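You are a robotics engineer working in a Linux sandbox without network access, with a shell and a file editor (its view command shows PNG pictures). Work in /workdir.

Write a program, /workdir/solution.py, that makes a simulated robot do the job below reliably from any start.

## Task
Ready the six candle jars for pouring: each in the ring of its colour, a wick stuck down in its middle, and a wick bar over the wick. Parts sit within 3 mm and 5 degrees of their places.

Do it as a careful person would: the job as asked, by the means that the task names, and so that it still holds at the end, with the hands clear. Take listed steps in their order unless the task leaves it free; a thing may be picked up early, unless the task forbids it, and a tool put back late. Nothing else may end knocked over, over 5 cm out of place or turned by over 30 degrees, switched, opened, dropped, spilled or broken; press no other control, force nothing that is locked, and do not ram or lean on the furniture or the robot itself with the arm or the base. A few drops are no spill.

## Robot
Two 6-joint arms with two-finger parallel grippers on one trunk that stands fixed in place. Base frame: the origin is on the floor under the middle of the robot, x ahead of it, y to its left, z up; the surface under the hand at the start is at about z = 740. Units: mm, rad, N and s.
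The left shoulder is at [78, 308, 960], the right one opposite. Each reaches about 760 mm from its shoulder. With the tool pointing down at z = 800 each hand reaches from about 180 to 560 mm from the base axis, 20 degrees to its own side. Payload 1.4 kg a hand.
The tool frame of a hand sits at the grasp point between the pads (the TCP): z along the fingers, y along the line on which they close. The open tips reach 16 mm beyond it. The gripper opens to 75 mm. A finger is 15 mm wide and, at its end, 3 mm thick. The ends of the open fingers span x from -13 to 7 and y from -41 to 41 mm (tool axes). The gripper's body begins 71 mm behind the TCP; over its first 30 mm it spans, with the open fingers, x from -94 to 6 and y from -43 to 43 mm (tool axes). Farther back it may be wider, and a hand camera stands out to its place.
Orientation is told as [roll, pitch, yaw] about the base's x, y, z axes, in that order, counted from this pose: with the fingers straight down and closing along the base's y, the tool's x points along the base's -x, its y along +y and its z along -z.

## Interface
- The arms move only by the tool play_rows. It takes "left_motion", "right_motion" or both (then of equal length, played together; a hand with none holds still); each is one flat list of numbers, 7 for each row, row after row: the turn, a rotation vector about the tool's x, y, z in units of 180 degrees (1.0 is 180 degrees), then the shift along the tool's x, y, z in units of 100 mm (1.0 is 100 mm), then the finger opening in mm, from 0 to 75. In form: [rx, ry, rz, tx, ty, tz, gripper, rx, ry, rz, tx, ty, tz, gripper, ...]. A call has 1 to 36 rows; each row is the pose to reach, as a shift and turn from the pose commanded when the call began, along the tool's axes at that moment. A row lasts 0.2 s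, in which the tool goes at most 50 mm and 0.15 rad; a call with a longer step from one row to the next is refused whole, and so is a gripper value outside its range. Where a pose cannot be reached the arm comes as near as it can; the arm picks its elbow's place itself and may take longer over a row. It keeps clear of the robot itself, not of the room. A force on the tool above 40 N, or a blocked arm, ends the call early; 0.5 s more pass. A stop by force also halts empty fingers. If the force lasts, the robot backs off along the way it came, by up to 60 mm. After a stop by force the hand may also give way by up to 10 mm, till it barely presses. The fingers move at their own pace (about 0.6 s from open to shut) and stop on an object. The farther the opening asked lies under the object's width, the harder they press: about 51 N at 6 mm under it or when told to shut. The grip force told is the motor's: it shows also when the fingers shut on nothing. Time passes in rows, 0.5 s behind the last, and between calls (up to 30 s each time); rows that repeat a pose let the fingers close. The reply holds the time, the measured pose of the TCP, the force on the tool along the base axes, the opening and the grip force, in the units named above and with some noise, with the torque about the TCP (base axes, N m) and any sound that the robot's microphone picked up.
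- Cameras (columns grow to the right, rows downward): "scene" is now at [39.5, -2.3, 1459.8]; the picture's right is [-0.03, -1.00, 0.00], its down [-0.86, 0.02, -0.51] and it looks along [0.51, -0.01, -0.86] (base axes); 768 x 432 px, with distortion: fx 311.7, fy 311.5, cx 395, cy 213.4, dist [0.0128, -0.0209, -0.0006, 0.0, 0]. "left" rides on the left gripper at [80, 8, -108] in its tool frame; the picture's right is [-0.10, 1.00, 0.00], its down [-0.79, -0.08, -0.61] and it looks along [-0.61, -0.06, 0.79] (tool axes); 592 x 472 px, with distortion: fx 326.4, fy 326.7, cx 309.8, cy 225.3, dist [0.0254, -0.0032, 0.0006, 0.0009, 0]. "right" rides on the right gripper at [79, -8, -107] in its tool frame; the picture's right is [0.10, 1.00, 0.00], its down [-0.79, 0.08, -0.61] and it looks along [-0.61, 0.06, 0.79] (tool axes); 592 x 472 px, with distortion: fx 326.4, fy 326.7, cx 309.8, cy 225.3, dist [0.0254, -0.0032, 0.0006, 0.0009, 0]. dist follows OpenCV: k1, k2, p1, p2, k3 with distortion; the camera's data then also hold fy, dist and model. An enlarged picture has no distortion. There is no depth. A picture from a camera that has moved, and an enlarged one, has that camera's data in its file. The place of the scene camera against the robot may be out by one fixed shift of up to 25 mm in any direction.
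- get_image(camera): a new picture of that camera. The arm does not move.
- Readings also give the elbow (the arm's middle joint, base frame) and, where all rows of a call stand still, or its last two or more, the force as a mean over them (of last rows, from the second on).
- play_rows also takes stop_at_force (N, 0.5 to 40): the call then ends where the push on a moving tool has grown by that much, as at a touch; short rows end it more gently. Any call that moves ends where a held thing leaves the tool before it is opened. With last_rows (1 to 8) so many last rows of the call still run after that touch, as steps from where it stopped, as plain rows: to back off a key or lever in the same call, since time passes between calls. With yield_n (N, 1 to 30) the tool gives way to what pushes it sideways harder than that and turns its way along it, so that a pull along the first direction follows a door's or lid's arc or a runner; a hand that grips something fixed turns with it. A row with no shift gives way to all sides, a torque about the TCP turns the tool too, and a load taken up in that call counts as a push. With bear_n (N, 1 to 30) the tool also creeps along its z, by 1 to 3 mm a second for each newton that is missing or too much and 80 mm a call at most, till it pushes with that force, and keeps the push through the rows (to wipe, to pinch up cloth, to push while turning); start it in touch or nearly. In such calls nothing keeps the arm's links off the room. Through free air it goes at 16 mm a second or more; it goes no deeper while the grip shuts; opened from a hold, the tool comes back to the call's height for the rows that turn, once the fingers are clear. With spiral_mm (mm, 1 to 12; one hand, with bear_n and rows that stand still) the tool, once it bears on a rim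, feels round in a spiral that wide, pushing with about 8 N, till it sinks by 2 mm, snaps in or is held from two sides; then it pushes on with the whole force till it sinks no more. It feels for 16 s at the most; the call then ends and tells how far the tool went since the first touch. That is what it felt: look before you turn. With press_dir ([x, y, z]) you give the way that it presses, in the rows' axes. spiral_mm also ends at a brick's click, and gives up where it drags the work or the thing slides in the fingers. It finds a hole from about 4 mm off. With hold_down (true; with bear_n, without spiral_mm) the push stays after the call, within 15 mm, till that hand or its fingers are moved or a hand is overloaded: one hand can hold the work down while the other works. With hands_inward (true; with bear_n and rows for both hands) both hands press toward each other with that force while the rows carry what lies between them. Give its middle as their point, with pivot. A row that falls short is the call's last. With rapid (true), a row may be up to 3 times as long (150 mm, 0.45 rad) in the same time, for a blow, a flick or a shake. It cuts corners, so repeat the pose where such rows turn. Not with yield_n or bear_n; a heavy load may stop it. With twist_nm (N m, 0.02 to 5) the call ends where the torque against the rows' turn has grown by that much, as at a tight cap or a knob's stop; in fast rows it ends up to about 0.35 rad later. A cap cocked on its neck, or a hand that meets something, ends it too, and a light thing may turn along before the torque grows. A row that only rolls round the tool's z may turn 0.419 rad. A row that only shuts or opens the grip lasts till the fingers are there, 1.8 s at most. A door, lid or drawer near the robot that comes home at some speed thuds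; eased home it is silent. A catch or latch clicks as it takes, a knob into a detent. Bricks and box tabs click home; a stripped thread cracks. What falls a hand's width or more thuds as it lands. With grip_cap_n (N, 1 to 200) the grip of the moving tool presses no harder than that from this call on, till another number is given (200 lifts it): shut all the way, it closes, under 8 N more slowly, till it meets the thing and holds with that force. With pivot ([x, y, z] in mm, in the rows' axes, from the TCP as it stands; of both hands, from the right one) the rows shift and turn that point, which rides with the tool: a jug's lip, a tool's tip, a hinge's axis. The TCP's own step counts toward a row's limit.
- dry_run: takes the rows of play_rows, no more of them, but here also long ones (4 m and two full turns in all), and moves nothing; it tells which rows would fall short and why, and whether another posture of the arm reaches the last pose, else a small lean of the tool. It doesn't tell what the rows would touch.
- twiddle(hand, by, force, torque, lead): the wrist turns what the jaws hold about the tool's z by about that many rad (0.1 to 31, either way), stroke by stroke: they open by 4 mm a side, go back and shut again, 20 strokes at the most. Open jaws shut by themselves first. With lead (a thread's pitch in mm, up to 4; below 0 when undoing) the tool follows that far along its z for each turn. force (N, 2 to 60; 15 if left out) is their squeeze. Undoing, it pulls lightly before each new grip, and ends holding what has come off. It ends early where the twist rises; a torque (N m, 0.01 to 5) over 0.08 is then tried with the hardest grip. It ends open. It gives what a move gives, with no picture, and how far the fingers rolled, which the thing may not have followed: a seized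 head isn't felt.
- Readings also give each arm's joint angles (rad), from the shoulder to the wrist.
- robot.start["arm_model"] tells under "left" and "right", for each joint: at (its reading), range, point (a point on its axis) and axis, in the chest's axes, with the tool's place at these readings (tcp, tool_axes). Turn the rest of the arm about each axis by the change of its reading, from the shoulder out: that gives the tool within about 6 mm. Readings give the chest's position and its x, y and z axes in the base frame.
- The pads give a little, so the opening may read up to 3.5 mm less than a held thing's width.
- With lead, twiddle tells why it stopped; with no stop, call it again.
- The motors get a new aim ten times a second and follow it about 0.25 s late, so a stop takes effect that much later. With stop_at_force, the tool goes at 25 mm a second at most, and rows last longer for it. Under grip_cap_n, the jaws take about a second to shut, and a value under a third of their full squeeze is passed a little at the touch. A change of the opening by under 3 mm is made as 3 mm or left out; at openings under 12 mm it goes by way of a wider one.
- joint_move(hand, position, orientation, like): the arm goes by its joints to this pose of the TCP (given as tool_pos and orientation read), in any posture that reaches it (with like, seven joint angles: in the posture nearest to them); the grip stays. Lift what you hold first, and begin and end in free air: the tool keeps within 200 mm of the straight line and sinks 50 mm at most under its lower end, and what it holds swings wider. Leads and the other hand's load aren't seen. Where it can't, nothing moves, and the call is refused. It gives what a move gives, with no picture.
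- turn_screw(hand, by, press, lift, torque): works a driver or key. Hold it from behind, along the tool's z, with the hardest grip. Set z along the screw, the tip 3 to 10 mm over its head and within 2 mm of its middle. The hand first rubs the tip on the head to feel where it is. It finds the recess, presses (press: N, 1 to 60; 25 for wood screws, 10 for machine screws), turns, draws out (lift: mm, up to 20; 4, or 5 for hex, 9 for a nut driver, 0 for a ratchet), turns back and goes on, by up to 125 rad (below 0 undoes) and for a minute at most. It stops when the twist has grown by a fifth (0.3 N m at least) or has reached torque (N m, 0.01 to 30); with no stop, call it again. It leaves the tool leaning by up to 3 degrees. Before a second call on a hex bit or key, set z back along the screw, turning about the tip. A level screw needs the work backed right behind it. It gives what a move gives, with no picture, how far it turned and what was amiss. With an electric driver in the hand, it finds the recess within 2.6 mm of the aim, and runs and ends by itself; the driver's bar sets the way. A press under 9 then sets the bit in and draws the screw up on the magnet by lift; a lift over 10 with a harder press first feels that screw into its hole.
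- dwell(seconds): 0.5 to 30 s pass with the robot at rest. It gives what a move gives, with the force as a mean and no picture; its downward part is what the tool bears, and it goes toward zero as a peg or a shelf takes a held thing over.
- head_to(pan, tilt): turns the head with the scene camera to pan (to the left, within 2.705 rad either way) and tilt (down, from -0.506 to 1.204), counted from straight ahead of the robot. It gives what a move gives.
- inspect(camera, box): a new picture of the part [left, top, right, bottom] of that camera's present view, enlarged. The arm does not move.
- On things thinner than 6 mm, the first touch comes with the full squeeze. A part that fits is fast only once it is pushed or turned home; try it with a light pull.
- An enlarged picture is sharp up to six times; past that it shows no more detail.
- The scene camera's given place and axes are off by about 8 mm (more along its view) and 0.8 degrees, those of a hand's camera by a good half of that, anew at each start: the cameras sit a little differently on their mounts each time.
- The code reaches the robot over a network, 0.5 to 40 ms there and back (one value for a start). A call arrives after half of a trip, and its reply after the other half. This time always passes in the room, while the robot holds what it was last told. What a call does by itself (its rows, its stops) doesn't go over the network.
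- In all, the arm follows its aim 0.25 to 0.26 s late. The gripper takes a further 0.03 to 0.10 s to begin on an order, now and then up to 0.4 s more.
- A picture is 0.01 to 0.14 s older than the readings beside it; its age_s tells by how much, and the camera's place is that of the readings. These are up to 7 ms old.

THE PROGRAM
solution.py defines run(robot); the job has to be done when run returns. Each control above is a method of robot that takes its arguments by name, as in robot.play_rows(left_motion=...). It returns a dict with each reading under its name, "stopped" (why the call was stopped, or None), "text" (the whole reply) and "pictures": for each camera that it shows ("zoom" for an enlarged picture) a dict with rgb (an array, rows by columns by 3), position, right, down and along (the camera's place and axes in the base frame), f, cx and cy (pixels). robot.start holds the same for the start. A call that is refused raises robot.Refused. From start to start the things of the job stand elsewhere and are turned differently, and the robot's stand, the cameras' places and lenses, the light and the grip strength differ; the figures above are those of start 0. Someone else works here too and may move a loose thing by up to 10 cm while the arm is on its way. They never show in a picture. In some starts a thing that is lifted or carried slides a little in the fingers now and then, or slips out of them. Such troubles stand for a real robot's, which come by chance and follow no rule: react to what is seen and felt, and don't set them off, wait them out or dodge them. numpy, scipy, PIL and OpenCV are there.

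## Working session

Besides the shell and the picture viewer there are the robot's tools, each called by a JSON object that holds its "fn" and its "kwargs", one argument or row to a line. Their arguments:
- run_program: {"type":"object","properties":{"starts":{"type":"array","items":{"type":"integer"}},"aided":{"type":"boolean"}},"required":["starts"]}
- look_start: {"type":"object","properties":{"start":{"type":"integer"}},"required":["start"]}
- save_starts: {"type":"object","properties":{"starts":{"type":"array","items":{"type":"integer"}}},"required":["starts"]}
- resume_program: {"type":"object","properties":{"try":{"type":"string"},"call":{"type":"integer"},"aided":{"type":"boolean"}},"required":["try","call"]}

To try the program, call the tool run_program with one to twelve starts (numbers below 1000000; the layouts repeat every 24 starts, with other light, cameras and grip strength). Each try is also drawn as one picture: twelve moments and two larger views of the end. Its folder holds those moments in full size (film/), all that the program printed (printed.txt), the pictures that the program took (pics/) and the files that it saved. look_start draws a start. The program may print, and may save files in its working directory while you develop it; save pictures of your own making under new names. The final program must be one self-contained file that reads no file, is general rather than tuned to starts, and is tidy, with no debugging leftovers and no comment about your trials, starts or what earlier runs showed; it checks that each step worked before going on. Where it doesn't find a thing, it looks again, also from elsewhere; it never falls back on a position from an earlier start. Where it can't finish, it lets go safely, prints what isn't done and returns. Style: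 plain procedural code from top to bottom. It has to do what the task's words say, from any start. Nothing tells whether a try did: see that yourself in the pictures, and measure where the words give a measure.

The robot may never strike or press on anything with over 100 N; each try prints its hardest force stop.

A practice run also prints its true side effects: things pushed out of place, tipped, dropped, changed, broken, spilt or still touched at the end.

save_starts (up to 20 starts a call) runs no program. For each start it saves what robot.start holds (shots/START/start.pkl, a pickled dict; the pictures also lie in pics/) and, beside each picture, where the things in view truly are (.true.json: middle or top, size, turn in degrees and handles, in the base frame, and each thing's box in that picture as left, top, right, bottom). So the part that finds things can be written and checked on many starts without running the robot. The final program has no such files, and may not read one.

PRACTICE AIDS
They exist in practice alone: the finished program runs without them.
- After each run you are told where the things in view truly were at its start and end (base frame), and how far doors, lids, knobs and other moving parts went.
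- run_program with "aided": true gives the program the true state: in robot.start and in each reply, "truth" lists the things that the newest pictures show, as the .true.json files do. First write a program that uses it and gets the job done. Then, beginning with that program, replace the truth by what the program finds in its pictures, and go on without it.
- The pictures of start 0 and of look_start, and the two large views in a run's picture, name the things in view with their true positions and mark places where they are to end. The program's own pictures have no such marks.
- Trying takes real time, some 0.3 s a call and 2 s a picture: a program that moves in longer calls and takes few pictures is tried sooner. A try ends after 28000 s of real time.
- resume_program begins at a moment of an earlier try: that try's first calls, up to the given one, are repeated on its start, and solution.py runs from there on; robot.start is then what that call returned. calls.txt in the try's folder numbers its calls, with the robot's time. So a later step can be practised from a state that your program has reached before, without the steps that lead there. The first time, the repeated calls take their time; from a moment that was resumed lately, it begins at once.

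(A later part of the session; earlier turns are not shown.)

```bash
cd /workdir && cat src/g_hands.py
```

```text
# ---------------------------------------------------------------- picking up and setting down
# While a part is held, arm.hold is its pose in the tool's axes. The pads centre what they hold, so
# held parts show by how much the fingers lie beside where the calibration has them: arm.aside.

WEIGHT = {"jar": 1.0, "wick": 0.0, "bar": 0.1}
GRIP_RANGE = {"jar": (51.0, 61.0), "wick": (0.8, 6.0), "bar": (12.5, 20.0)}
MISFIT_ACCEPTED = {"jar": 0.9, "wick": 0.65, "bar": 0.65}


def travel(scene, arm, goal, load=None):
    """Takes the hand, with the thing that it holds, to a posture in free air."""
    points = apply(arm.hold, part_skin(load.kind)) if load else np.zeros((0, 3))
    follow(arm, [[q] for q in route(arm, goal, obstacles(scene, load), points)])


def park(scene, arm):
    if np.abs(arm.q - parked(arm)).max() > 0.1:
        travel(scene, arm, parked(arm))
        synchronise(arm)


def slide(arm, tool, pace=0.5, free=True):
    follow(arm, [straight(arm, tool_pose(arm), tool)], pace, free)


def rise(arm, height):
    slide(arm, shifted(tool_pose(arm), height * EZ), free=False)


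def held_pose(arm):
    return tool_pose(arm) @ arm.hold


def holds(arm, kind):
    return GRIP_RANGE[kind][0] < arm.width < GRIP_RANGE[kind][1]


def check_grip(arm, kind):
    if not holds(arm, kind):
        raise Trouble("the fingers do not hold the %s" % kind)


def grip(arm, kind):
    set_grip(arm, 0)
    check_grip(arm, kind)


def unstick(arm, wick):
    """Rocks a held wick, so that its glue does not take the jar along."""
    q, wick.stuck = arm.q.copy(), False
    for turn in (0.022, 0.0):
        follow(arm, [[q + [0, 0, 0, 0, turn, 0]]], 0.3, False)


def hover_over(scene, stance):
    """Takes the open hand to a stance's height above it, and gives the view from there."""
    stance.arm.grip = stance.opening
    travel(scene, stance.arm, nearest_joints(stance.arm, shifted(stance.tool, stance.lift * EZ)))
    return look(stance.arm)


def see_again(scene, view, thing):
    """Where a view from the hand shows a thing that is about to be taken."""
    if thing.ring is not None:
        seen = see_seated(scene, view, thing.kind, thing.ring, thing.pose)
        if seen is None:
            thing.good = None
            raise Trouble("the %s is not seen at its ring" % thing.kind)
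        return seen
    near, far = (recognise(scene, view, thing.kind, thing.pose, 0.12, shift) for shift in ((3, 3, 0.7), (8, 8, 0.7)))
    seen = far if far and (not near or far.merit > 1.2 * near.merit) else near
    note("pick", view, thing.kind, thing.pose, seen and seen.pose, seen and seen.support)  # DEV
    if seen is None:
        scene.misses.append(thing.pose)
        raise Trouble("the %s is not where it was" % thing.kind)
    return seen.pose


def reach_for(scene, thing, stance):
    """Brings the open fingers round a thing, and moves the stance to where the thing is found."""
    arm, kind = stance.arm, thing.kind
    seen = see_again(scene, hover_over(scene, stance), thing)
    change, thing.pose = upright(seen) @ inv(upright(thing.pose)), seen
    stance.tool, stance.part = change @ stance.tool, change @ stance.part
    slide(arm, shifted(stance.tool, 7 * EZ))
    aim(arm, TCP, stance.tool[:3, 3], 1.0)
    sink(arm, TCP, stance.tool[2, 3])
    miss = tool_pose(arm)[:3, 3] - stance.tool[:3, 3]
    note("reached", None, miss)  # DEV
    if miss[2] > 3:
        sink(arm, TCP, stance.tool[2, 3])
    if tool_pose(arm)[2, 3] > stance.tool[2, 3] + 5:
        raise Trouble("the fingers do not get down to the %s" % kind)


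def take(scene, thing, stance):
    """Grips a thing. The pads centre it and turn it their way, but leave its swing between them as it is."""
    arm = stance.arm
    reach_for(scene, thing, stance)
    grip(arm, thing.kind)
    planned = inv(stance.tool) @ stance.part
    arm.hold = nudged(planned, step_to(planned, inv(tool_pose(arm)) @ stance.part) * [1, 0, 1, 0, 1, 0])
    note("grip", None, thing.kind, arm.hold[:3, 3], arm.width)  # DEV
    arm.load = WEIGHT[thing.kind]
    for other in stack(scene, thing.ring) if thing.ring is not None else ():
        other.stuck = False
    if thing.kind == "wick" and thing.ring is not None:
        unstick(arm, thing)
    thing.ring = thing.good = None


def turn_bar(scene, thing, stance):
    """Turns a lying bar: open fingers close on it and open again, shut ones push its end round."""
    arm = stance.arm
    reach_for(scene, thing, stance)
    thing.pose = stance.part
    if stance.opening:
        set_grip(arm, 0)
        note("pinch", None, stance.arm.width)  # DEV
        let_go(arm, arm.width + 15, stance.lift)
    else:
        slide(arm, shifted(stance.tool, stance.stroke), 0.2)
        note("swung", None, tool_pose(arm)[:3, 3] - stance.tool[:3, 3] - stance.stroke)  # DEV
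        rise(arm, stance.lift)


def let_go(arm, opening, lift):
    set_grip(arm, min(opening, OPEN))
    arm.hold, arm.load = None, 0.0
    rise(arm, lift)


def see_load(arm, kind, inside=None):
    """Takes a picture and corrects the hold by it; the part may have slid and swung between the pads.

    A bar may be seen end-on and a wick may be hidden inside a jar; then the grip alone shows that they are held.
    """
    check_grip(arm, kind)
    view = look(arm)
    T, hidden = view.tool @ arm.hold, inside and jar_wall(view, inside.pose)
    swing = np.r_[np.cross(view.tool[:3, 1], view.tool[:3, :3] @ arm.hold[:3, 3]), view.tool[:3, 1]]
    fits = []
    for slip, sway in ((0.2, 0.2),) if inside else ((2.5, 1.5), (6.0, 6.0)):
        spread = np.c_[leeway((slip, 1.2, slip), (0.7 * DEG, 0, 0.7 * DEG), view.tool[:3, :3]), swing * sway * DEG]
        fits.append(fit(view, kind, T, spread, hidden))
        note("held", view, kind, T, fits[-1].pose, fits[-1].support, fits[-1].count)  # DEV
    seen = fits[-1] if fits[-1].support > fits[0].support + 0.07 else fits[0]
    if seen.support > 0.45:
        arm.hold = inv(view.tool) @ seen.pose
        if kind != "bar":
            arm.aside += 0.4 * (apply(arm.hold, GRIP_HEIGHT[kind] * EZ)[1] - arm.aside)
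    elif kind != "bar" and not inside:
        raise Trouble("the %s is not seen in the hand" % kind)
    view.masked |= cover(view, [apply(view.tool @ arm.hold, piece) for piece in PIECES[kind]])
    return view


def goal_for(scene, view, kind, ring):
    goal = see_goal(scene, view, kind, ring)
    if goal is None:
        raise Trouble("the jar is not seen in its ring")
    return goal[:3, 3]


def bring(arm, stance, place, pace=0.5):
    """Takes the held part straight to a place, turned as planned."""
    slide(arm, pose(place, stance.part[:3, :3]) @ inv(arm.hold), pace)


def carry_over(scene, thing, stance, aside=0.0):
    part = shifted(stance.part, stance.lift * EZ + aside)
    travel(scene, stance.arm, nearest_joints(stance.arm, part @ inv(stance.arm.hold)), thing)


def lower(arm, goal, depth, tolerance):
    """Lowers the held part's foot through goal and on by depth, and gives how far above goal it ends."""
    foot = arm.hold[:3, 3]
    aim(arm, foot, goal, tolerance)
    note("aimed", None, held_pose(arm)[:3, 3] - goal)  # DEV
    sink(arm, foot, goal[2] - depth)
    note("sunk", None, held_pose(arm)[:3, 3] - goal, lean(held_pose(arm)) / DEG)  # DEV
    return held_pose(arm)[2, 3] - goal[2]


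def set_down(scene, thing, stance):
    """Sets the held thing down on the table or the card."""
    arm = stance.arm
    carry_over(scene, thing, stance)
    bring(arm, stance, stance.part[:3, 3] + 8 * EZ)
    lower(arm, stance.part[:3, 3], 1.5, 2.0)
    thing.pose = stance.part
    let_go(arm, RELEASE_OPENING[thing.kind], stance.lift)


def place_jar(scene, stance, ring, aside):
    arm = stance.arm
    goal = goal_for(scene, see_load(arm, "jar"), "jar", ring)
    for _ in range(3):
        bring(arm, stance, goal + (POCKET_DEPTH + 8) * EZ)
        goal = goal_for(scene, see_load(arm, "jar"), "jar", ring) + aside
        lower(arm, goal + (POCKET_DEPTH - 2) * EZ, 2.0, 0.6)
        glide(arm, arm.hold[:3, 3], goal - 1.5 * EZ)
        note("down", None, held_pose(arm)[:3, 3] - goal, lean(held_pose(arm)) / DEG)  # DEV
        if held_pose(arm)[2, 3] < goal[2] + POCKET_DEPTH / 2:
            return
    raise Trouble("the jar does not go into its ring")


def stand_wick(arm, goal):
    """Stands the held wick on the floor of a jar, and gives by how much it misses the goal."""
    lower(arm, goal, 1.0, 0.5)
    for _ in range(3):
        if np.linalg.norm(held_pose(arm)[:2, 3] - goal[:2]) > 1.0:
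            glide(arm, arm.hold[:3, 3], goal + 6 * EZ)
            lower(arm, goal, 1.0, 0.5)
    return (held_pose(arm)[:3, 3] - goal) * [1, 1, 0]


def place_wick(scene, stance, ring):
    arm = stance.arm
    goal = goal_for(scene, see_load(arm, "wick"), "wick", ring)
    bring(arm, stance, goal + 8 * EZ)
    return stand_wick(arm, goal_for(scene, see_load(arm, "wick", seated(scene, "jar", ring)), "wick", ring))


def slot_offset(stance):
    """How far the middle of the slot lies beside that of the underside, for a bar that is held rolled."""
    return BAR_HEIGHT / 2 * (stance.part[:3, 2] * [1, 1, 0])


def see_wick(scene, view, ring):
    """Corrects a seated wick's place by a view from the hand, and gives what was measured."""
    seen, wick = measure(scene, view, "wick", ring), seated(scene, "wick", ring)
    if seen is None:
        wick.good = None
        raise Trouble("the wick is not seen in its jar")
    wick.pose = seen.pose
    return seen


def thread_bar(scene, stance, ring):
    """Brings the bar's slot down over the wick's tip."""
    arm, slot = stance.arm, slot_offset(stance)
    wick = see_wick(scene, see_load(arm, "bar"), ring)
    seated(scene, "wick", ring).stuck = False
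    tip = apply(wick.shown, WICK_HEIGHT * EZ)
    goal = apply(wick.goal, (SEAT_HEIGHT["bar"] - SEAT_HEIGHT["wick"]) * EZ)
    bring(arm, stance, tip - slot + 7 * EZ)
    lower(arm, tip - slot / 2, 5.0, 0.7)
    bring(arm, stance, goal - slot + 10 * EZ, 0.25)
    if held_pose(arm)[2, 3] > tip[2] - 8:
        raise Trouble("the bar does not go over the wick")


def land_bar(scene, stance, ring):
    """Sets the threaded bar on the jar's rim; held rolled, it touches with its lower edge first."""
    goal = goal_for(scene, see_load(stance.arm, "bar"), "bar", ring)
    touch = BAR_HALF[1] * np.sin(lean(stance.part))
    lower(stance.arm, goal - slot_offset(stance) + (touch + 2.5) * EZ, 2.5, 0.6)


def write_off(scene, thing):
    """Gives up a part that is not at its seat, with what was on it. A wick may show again once its bar is off."""
    if thing.kind == "wick" and seated(scene, "bar", thing.ring):
        thing.good, thing.unseen = False, 1
        scene.tries["press", thing.ring] = MOST_PRESSES
    else:
        scene.misses.append(thing.pose)
        lost = KINDS[KINDS.index(thing.kind):]
        scene.things = [other for other in scene.things if other.ring != thing.ring or other.kind not in lost]


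def check_seat(scene, view, thing):
    """Settles by a view from the hand whether a part sits well, sits amiss, or is not at its seat at all."""
    seen = measure(scene, view, thing.kind, thing.ring) or measure(scene, view, thing.kind, thing.ring, STRAY_LEEWAY)
    thing.looks += 1
    thing.unseen = 0 if seen else thing.unseen + 1
    if seen is None:
        if thing.unseen >= MOST_LOOKS:
            write_off(scene, thing)
        raise Trouble("the %s is not seen at its place" % thing.kind)
    note("CHECK", None, thing.kind, thing.ring, seen.misfit, lean(seen.pose) / DEG)  # DEV
    tries = scene.tries[thing.kind, thing.ring]
    caught = thing.kind == "jar" and lean(seen.pose) > CAUGHT and tries < 4 and len(stack(scene, thing.ring)) == 1
    accepted = np.clip(MISFIT_ACCEPTED[thing.kind] + 0.1 * (tries - 1), 0.65, 0.9)
    thing.pose, thing.good = seen.pose, seen.misfit < accepted and not caught


def place(scene, thing, stance, ring, threaded):
    """Seats the held thing and looks whether it sits well. A bar may be on its wick already."""
    arm, kind, off = stance.arm, thing.kind, 0.0
    if threaded:
        bring(arm, stance, held_pose(arm)[:3, 3] + 9 * EZ, 0.25)
    elif kind == "bar":
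        carry_over(scene, thing, stance, -20 * np.sign(stance.part[0, 1]) * stance.part[:3, 1])
        thread_bar(scene, stance, ring)
    else:
        carry_over(scene, thing, stance)
    if kind == "jar":
        place_jar(scene, stance, ring, np.clip(20 * thing.pose[:3, 2], -0.8, 0.8) * [1, 1, 0])
    elif kind == "wick":
        off = place_wick(scene, stance, ring)
    else:
        land_bar(scene, stance, ring)
    thing.pose = shifted(seat(scene, kind, ring), goal_shift(scene, kind, ring) + off)
    thing.ring, thing.good, thing.looks, thing.unseen = ring, None, 0, 0
    scene.tries[kind, ring] += 1
    scene.tries["press", ring] = 0
    let_go(arm, stance.opening, stance.lift)
    check_seat(scene, look(arm), thing)


# ---------------------------------------------------------------- sticking a wick down
# The glue takes only under a firm, straight push, and a nudge at the wick's end can undo it.

FIRM_PRESS, PRESS_TRIES = 15.0, 3
MOST_PRESSES = 3  # rounds of pressing, after which a wick that does not sit well is taken out again
DRIFT_ALLOWED = np.array([2.5, 1.2])  # of the pressing fingertips: along their heading and across it
WELL_CENTRED = 1.5


def reach_for_wick(scene, wick, stance):
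    """Brings the open fingertips evenly round a seated wick's end, and gives what was seen of the wick."""
    arm, point = stance.arm, PINCH + [0, stance.arm.aside, 0]
    stance.tool = pinch_pose(wick.pose, stance.tool[:3, :3])
    slide(arm, shifted(stance.tool, 8 * EZ))
    seen = see_wick(scene, look(arm), wick.ring)
    end = apply(seen.shown, PINCH_HEIGHT * EZ)
    for attempt in range(6):
        aim(arm, point, end, 0.45, 0.2 * DEG)
        sink(arm, point, end[2], free=True)
        relax(arm, 3)
        tool = tool_pose(arm)
        miss = apply(tool, point) - end
        note("at wick", None, miss @ rz(heading(-stance.tool[:3, 0])), tool[2, 1] / DEG)  # DEV
        uneven = max(abs(miss @ tool[:3, 1]) / 0.45, abs(tool[2, 1]) / (0.2 * DEG))
        if miss[2] < 3.5 and uneven < 1 + 0.1 * attempt ** 2:
            return seen
    raise Trouble("the fingers do not get down to the wick")


def centre_wick(scene, wick, stance):
    """Lifts a seated wick a little and sets it down in the middle."""
    arm, seen = stance.arm, reach_for_wick(scene, wick, stance)
    grip(arm, "wick")
    arm.hold = inv(tool_pose(arm)) @ seen.shown
    arm.hold[1, 3] += arm.aside - apply(arm.hold, PINCH_HEIGHT * EZ)[1]
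    unstick(arm, wick)
    glide(arm, arm.hold[:3, 3], held_pose(arm)[:3, 3] + 6 * EZ)
    wick.pose = shifted(wick.pose, (seen.goal - seen.shown)[:3, 3] + stand_wick(arm, seen.goal[:3, 3]))
    note("CENTRED", None, wick.ring, (seen.shown - seen.goal)[:3, 3], held_pose(arm)[:3, 3] - seen.goal[:3, 3])  # DEV
    set_grip(arm, stance.opening)
    arm.hold = None


def pinch_place(scene, arm, ring):
    """Where the fingertips are against a jar, by the hand's camera."""
    view = look(arm)
    jar = see_seated(scene, view, "jar", ring, seated(scene, "jar", ring).pose, STEADY_LEEWAY)
    if jar is None:
        raise Trouble("the jar is not seen in its ring")
    return apply(view.tool, PINCH) - apply(jar, JAR_HEIGHT * EZ)


def press_once(scene, wick, stance):
    """Pinches a seated wick's end and presses it down; tells whether it was pressed hard and straight enough.

    The fingers open just as the push ends: joints that relax under a held wick would tilt it.
    """
    arm = stance.arm
    reach_for_wick(scene, wick, stance)
    start = pinch_place(scene, arm, wick.ring)
    q0 = arm.q.copy()  # DEV
    grip(arm, "wick")
    force = bear_down(arm, PINCH - PINCH_HEIGHT * tool_pose(arm)[2, :3], FIRM_PRESS)
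    drift, felt = (pinch_place(scene, arm, wick.ring) - start) * [1, 1, 0], arm.force[2]
    held, H = apply(tool_pose(arm), PINCH), rz(heading(-stance.tool[:3, 0]))  # DEV
    wick.pose, arm.grip = shifted(wick.pose, drift / 2), stance.opening
    try:
        relax(arm, 1)
    except Trouble as trouble:
        report(trouble)
        set_grip(arm, stance.opening)
        return False
    note("PRESSED", None, wick.ring, dict(force=force, felt=felt, drift=drift @ H, h=start[2] - 26, rel=(apply(tool_pose(arm), PINCH) - held) @ H, tilt=np.arccos(-stance.tool[2, 2]) / DEG, bend=elbow_bend(q0) / DEG, hand=arm.hand))  # DEV
    across = rz(heading(stance.tool[:3, 0]))[:, :2]
    return felt > 0.6 * force and np.linalg.norm(drift @ across / DRIFT_ALLOWED) < 1


def check_wick(scene, arm, wick):
    """Looks whether a wick and its bar sit well. A view does not tell how far away a wick is, so it takes two."""
    view, parts = look(arm), stack(scene, wick.ring)[1:]
    for thing in parts:
        thing.looks, thing.good = 0, None
    for thing in parts:
        check_seat(scene, view, thing)
    stance = side_stance(scene, arm, wick.pose, unit((wick.pose - view.camera)[:3, 3] * [1, 1, 0]))
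    if stance:
        before = wick.pose  # DEV
        travel(scene, arm, stance.q)
        wick.good = None
        check_seat(scene, look(arm), wick)
        note("SIDE", None, wick.ring, (before - seated(scene, "jar", wick.ring).pose)[:2, 3], (wick.pose - seated(scene, "jar", wick.ring).pose)[:2, 3], wick_truth(wick))  # DEV


def press_wick(scene, wick):
    """Sticks a seated wick down in the middle of its jar."""
    stance = press_stance(scene, wick)
    scene.tries["press", wick.ring] += 1
    if stance is None:
        raise Trouble("no hand can press the wick of ring %d" % (wick.ring + 1))
    arm = stance.arm
    for other in scene.arms:
        if other is not arm:
            park(scene, other)
    scene.setbacks.append(stance.tool)
    arm.grip, wick.stuck = stance.opening, False
    travel(scene, arm, nearest_joints(arm, shifted(stance.tool, stance.lift * EZ)))
    try:
        for _ in range(PRESS_TRIES):
            off = (wick.pose - seat(scene, "wick", wick.ring))[:3, 3] - goal_shift(scene, "wick", wick.ring)
            if np.linalg.norm(off[:2]) > WELL_CENTRED:
                centre_wick(scene, wick, stance)
            wick.stuck = press_once(scene, wick, stance)
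            if wick.stuck:
                break
    finally:
        if arm.grip < stance.opening:
            arm.grip, arm.hold = stance.opening, None
            relax(arm, 2)
        wick.good = None
        slide(arm, shifted(stance.tool, stance.lift * EZ))
    check_wick(scene, arm, wick)
    if wick.stuck and wick.good:
        scene.setbacks.pop()
        scene.tries["press", wick.ring] = 0
```

```bash
cd /workdir && cat src/a_geom.py && cat src/h_job.py && cat ed.py
```

```text
"""Ready six candle jars: jars into their rings, wicks into the jars, bars over the wicks.

Units are mm, rad and N. A pose is a 4 x 4 matrix. The world is the robot's base frame, tied to
the ring board: both arms and the scene camera are calibrated against its rings.
"""
from collections import Counter
from functools import lru_cache
from itertools import combinations, product
from types import SimpleNamespace

import cv2
import numpy as np
from scipy.optimize import least_squares
from scipy.spatial import ConvexHull
from scipy.spatial.transform import Rotation

# ---------------------------------------------------------------- geometry

DEG = np.pi / 180
EZ = np.array([0.0, 0.0, 1.0])


def rx(a):
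    c, s = np.cos(a), np.sin(a)
    return np.array([[1, 0, 0], [0, c, -s], [0, s, c]])


def ry(a):
    c, s = np.cos(a), np.sin(a)
    return np.array([[c, 0, s], [0, 1, 0], [-s, 0, c]])


def rz(a):
    c, s = np.cos(a), np.sin(a)
    return np.array([[c, -s, 0], [s, c, 0], [0, 0, 1]])


def rot(vector):
    return cv2.Rodrigues(np.asarray(vector, float))[0]


def rotvec(R):
    return Rotation.from_matrix(R).as_rotvec()


def pose(p=(0, 0, 0), R=np.eye(3)):
    T = np.eye(4)
    T[:3, :3], T[:3, 3] = R, p
    return T


def inv(T):
    return pose(-T[:3, :3].T @ T[:3, 3], T[:3, :3].T)


def apply(T, points):
    return np.asarray(points) @ T[:3, :3].T + T[:3, 3]


def nudged(T, step):
    """T shifted by step[:3] and turned about its own origin by step[3:], both in outer axes."""
    return pose(T[:3, 3] + step[:3], rot(step[3:]) @ T[:3, :3])


def shifted(T, shift):
    return pose(T[:3, 3] + shift, T[:3, :3])


def step_to(A, B):
    """The step for which nudged(A, step) is B."""
    return np.r_[B[:3, 3] - A[:3, 3], rotvec(B[:3, :3] @ A[:3, :3].T)]


def unit(v):
    return v / (np.linalg.norm(v, axis=-1, keepdims=True) + 1e-12)


def wrap(angle, period=2 * np.pi):
    return (angle + period / 2) % period - period / 2


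def heading(v):
    return np.arctan2(v[1], v[0])


def lean(T):
    """Angle between a thing's own z and the vertical."""
    return np.arccos(np.clip(T[2, 2], -1, 1))


def upright(T):
    return pose(T[:3, 3], rz(heading(T[:3, 0])))


# ---------------------------------------------------------------- the arm's kinematics
# Joints: yaw, shoulder, elbow, wrist pitch, wrist swing, roll. With all at 0 the tool points down.

SIDE = {"left": 1, "right": -1}
DOWN = np.diag([-1.0, 1.0, -1.0])
UPPER_ARM, FOREARM, WRIST = 264.0, np.array([245.0, 0, 60]), 74.0
TO_TCP = np.array([-44, 0, -166.3])
STRAIGHT = -np.arctan2(FOREARM[0], FOREARM[2])
Q_MIN = np.array([-2.5, -1.5, STRAIGHT + 0.12, -3.05, -1.48, -2.01])
Q_MAX = np.array([2.5, 2.0, 1.42, -0.07, 1.48, 2.01])


def shoulder(hand):
    return np.array([60.0, 300.0 * SIDE[hand], 960.0])


def chain(hand, q):
    """The tool's pose, and a point on and the direction of each joint's axis."""
    R0 = rz(q[0])
    R1 = R0 @ ry(q[1])
    R2 = R1 @ ry(q[2])
    R3 = R2 @ ry(q[3])
    R4 = R3 @ rx(q[4])
    R5 = R4 @ rz(q[5])
    points = np.cumsum([shoulder(hand), 20 * R0[:, 0], UPPER_ARM * R1[:, 2], R2 @ FOREARM,
                        -WRIST * R3[:, 2], np.zeros(3)], axis=0)
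    axes = np.array([EZ, R0[:, 1], R0[:, 1], R0[:, 1], R3[:, 0], R4[:, 2]])
    return pose(points[5] + R5 @ TO_TCP, R5 @ DOWN), points, axes


def forward(hand, q):
    return chain(hand, q)[0]


def inverse(hand, T):
    """Joint angles for a tool pose; out of reach, the elbow comes out straight."""
    R = T[:3, :3] @ DOWN
    w = T[:3, 3] - R @ TO_TCP - shoulder(hand)
    yaw = heading(w)
    M = rz(-yaw) @ R
    pitch = np.arctan2(M[0, 2], M[2, 2])
    r = np.hypot(w[0], w[1]) - 20 + WRIST * np.sin(pitch)
    z = w[2] + WRIST * np.cos(pitch)
    fore = np.linalg.norm(FOREARM)
    bend = np.arccos(np.clip((r * r + z * z - UPPER_ARM ** 2 - fore ** 2) / (2 * UPPER_ARM * fore), -1, 1))
    lift = np.arctan2(r, z) - np.arctan2(fore * np.sin(bend), UPPER_ARM + fore * np.cos(bend))
    elbow = bend + STRAIGHT
    return np.array([yaw, lift, elbow, pitch - lift - elbow, -np.arcsin(np.clip(M[1, 2], -1, 1)),
                     np.arctan2(M[1, 0], M[1, 1])])


def elbow_bend(q):
    return q[..., 2] - STRAIGHT


def within_limits(q, margin=0.0):
    return bool(np.all(q > Q_MIN + margin) and np.all(q < Q_MAX - margin))


def tool_axes(yaw, tilt, roll=0.0):
    """Fingers tilted from straight down toward the heading yaw, the camera on the low side."""
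    return rz(yaw) @ rx(roll) @ ry(-tilt) @ DOWN


def gravity_torque(hand, q):
    """What the arm's own weight loads each joint with, in N m."""
    T, points, axes = chain(hand, q)
    centres = np.vstack([(points[1:4] + points[2:5]) / 2, points[4], apply(T, [-40, 0, -100])])
    mass = np.array([1.47, 0.98, 0.47, 0.4, 0.6])
    carried = np.arange(1, 6) >= np.arange(6)[:, None]
    lever = ((centres - points[:, None]) * (mass * carried)[..., None]).sum(1)
    return -9.81e-3 * (axes[:, 0] * lever[:, 1] - axes[:, 1] * lever[:, 0])


# ---------------------------------------------------------------- the job

PATIENCE = 20  # rounds that may pass without one more part sitting well
MOST_SEARCHES = 3


def set_up(scene):
    """Gets the arms out of the way, finds the board, and calibrates both arms against it."""
    for arm in scene.arms:
        synchronise(arm)
        follow(arm, [[parked(arm)]])
    find_board(scene)
    scene.poster = find_poster(scene)
    for arm in scene.arms:
        calibrate_arm(arm, scene.board)


def back_off(scene, move, stance):
    """After a setback: sets down what the hand still holds, or else just clears away."""
    arm, thing = move.pick.arm, move.thing
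    try:
        if arm.hold is not None and holds(arm, thing.kind):
            rise(arm, max(5.0, BOARD_TOP + WICK_HEIGHT + 8 - held_pose(arm)[2, 3]))
            spot = cheapest(there.get(move.pick.hold) for there in ways_to_leave(scene, thing))
            set_down(scene, thing, spot or move.pick)
            return
    except Trouble as trouble:
        report(trouble)
    let_go(arm, arm.width + 14, np.clip(stance.tool[2, 3] + stance.lift - tool_pose(arm)[2, 3], 0, 65))


def make_move(scene, move):
    """Carries a move out, and tells whether it went without a setback."""
    note("MOVE", None, move.thing.kind, move.thing.pose, move.ring, move.pick.arm.hand, move.cost, move.pick.tool, move.place and move.place.tool)  # DEV
    thing, stance = move.thing, move.pick
    threaded = thing.kind == "bar" and thing.ring is not None and thing.ring == move.ring
    try:
        if move.place is None:
            scene.setbacks.append(stance.tool)
            turn_bar(scene, thing, stance)
            return True
        take(scene, thing, stance)
        if not threaded:
            rise(stance.arm, stance.lift)
            check_grip(stance.arm, thing.kind)
        stance = move.place
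        if move.ring is None:
            set_down(scene, thing, stance)
        else:
            place(scene, thing, stance, move.ring, threaded)
        return True
    except Trouble as trouble:
        report(trouble)
        scene.setbacks.append(stance.tool)
        scene.tries["setback", thing.kind] += 1
        back_off(scene, move, stance)
        return False


def look_at_seat(scene, thing):
    """Checks a seated part that is in doubt with a hand's camera, each time from another side."""
    top = stack(scene, thing.ring)[-1]
    stance = cheapest(all_stances(scene, top.kind, top.pose, "place", top).values())
    note("DOUBT", None, thing.kind, thing.ring)  # DEV
    if stance is None:
        thing.good = False
        return
    scene.setbacks.append(stance.tool)
    check_seat(scene, hover_over(scene, stance), thing)


def hand_views(scene, arm):
    """Views of the table from a hand."""
    for yaw, reach in ((35, 250), (35, 430), (0, 430), (0, 250), (-40, 250), (-40, 430)):
        R = rz(SIDE[arm.hand] * yaw * DEG)
        tool = pose(shoulder(arm.hand) + R @ [reach, 0, -50], R @ tool_axes(0, 5 * DEG))
        if stance_cost(arm, tool, 0, [arm.grip], obstacles(scene)) < np.inf:
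            travel(scene, arm, joints_for(arm, tool))
            yield look(arm)


def search_for(scene, kind):
    """Looks for missing parts from elsewhere: in other parts of the scene camera's view, then with the hands."""
    scene.tries["search", kind] += 1
    scene.misses += [thing.pose for thing in of_kind(scene, kind)
                     if thing.ring is None and not misses_at(scene, thing.pose) and not ways_to_take(scene, thing)]
    for x, y in product((300, 720), (520, 0, -520)):
        if is_short(scene, kind):
            view = zoom_on_table(scene, x, y, (220, 280))
            note("SEARCH", view, kind)  # DEV
            add_confirmed(scene, finds(scene, [(view, candidates(scene, view, kind))], kind, 0.12 * (kind == "jar")))
    for arm in scene.arms:
        for view in hand_views(scene, arm) if is_short(scene, kind) else ():
            note("SEARCH", view, kind)  # DEV
            near = [T for T in candidates(scene, view, kind) if np.linalg.norm((T - view.camera)[:3, 3]) < 480]
            add_loose(scene, finds(scene, [(view, near)], kind, -0.15 * (kind == "bar")))
            if not is_short(scene, kind):
                break
        park(scene, arm)


def choose_move(scene, kind):
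    """The next move toward seating the parts of this kind; where there is none, missing parts are searched for."""
    while open_rings(scene, kind):
        move = (preparing_move(scene) if kind == "jar" else None) or next_move(scene, kind)
        if move or scene.tries["search", kind] >= MOST_SEARCHES:
            return move
        search_for(scene, kind)
    return None


def wicks_to_press(scene):
    """The seated wicks that are off their middle or not stuck down. Threading a bar may undo the glue."""
    stacks = [stack(scene, ring) for ring in range(len(RINGS)) if scene.tries["press", ring] < MOST_PRESSES]
    return [parts[1] for parts in stacks if len(parts) > 1 and parts[0].good
            and (not parts[1].good or parts[-1].good and not parts[1].stuck)]


def one_round(scene):
    """Looks the table over and does the next thing; tells whether there was anything to do."""
    for arm in scene.arms:
        park(scene, arm)
    survey(scene)
    note("SURVEY", None, [sum(t.ring is None for t in of_kind(scene, k)) for k in KINDS], "%.0f s" % time.process_time())  # DEV
    LOG.append(("things", pickle.dumps([scene.things, scene.board, scene.cards, scene.poster, [a.calibration for a in scene.arms]])))  # DEV
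    doubtful = [thing for ring in range(len(RINGS)) for thing in stack(scene, ring) if thing.good is None]
    if doubtful:
        look_at_seat(scene, doubtful[0])
        return True
    move = None if wicks_to_press(scene) else next(filter(None, (choose_move(scene, kind) for kind in KINDS)), None)
    if move and not make_move(scene, move):
        return True
    wicks = wicks_to_press(scene)
    for wick in wicks:
        press_wick(scene, wick)
    return bool(move or wicks)


def finish(scene):
    """Takes the hands clear of the work, and tells what is not done."""
    for arm in scene.arms:
        try:
            park(scene, arm)
        except Trouble as trouble:
            report(trouble)
    for kind, ring in product(KINDS, range(len(RINGS))):
        if not is_done(scene, kind, ring):
            print("Not done: the %s of ring %d." % (kind, ring + 1))
        elif kind == "wick" and not seated(scene, kind, ring).stuck:
            print("Not done: the wick of ring %d may not be stuck down." % (ring + 1))


def run(robot):
    scene = SimpleNamespace(robot=robot, arms=[make_arm(robot, hand) for hand in SIDE], things=[], cards=[],
                            setbacks=[], misses=[], tries=Counter())
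    SCENES.append(scene)  # DEV
    try:
        set_up(scene)
    except Trouble as trouble:
        print("Nothing is done: %s." % trouble)
        return
    progress = [0]
    while len(progress) - np.argmax(progress) <= PATIENCE:
        try:
            if not one_round(scene):
                break
        except Trouble as trouble:
            report(trouble)
        progress.append(sum(bool(thing.good) for thing in scene.things))
    finish(scene)
def sub(path,old,new):
    path='/workdir/src/'+path; s=open(path).read(); assert s.count(old)==1,(path,old,s.count(old)); open(path,'w').write(s.replace(old,new))
def between(path,a,b,new):
    path='/workdir/src/'+path; s=open(path).read(); i=s.index(a); j=s.index(b,i) if b else len(s); open(path,'w').write(s[:i]+new+s[j:])
```

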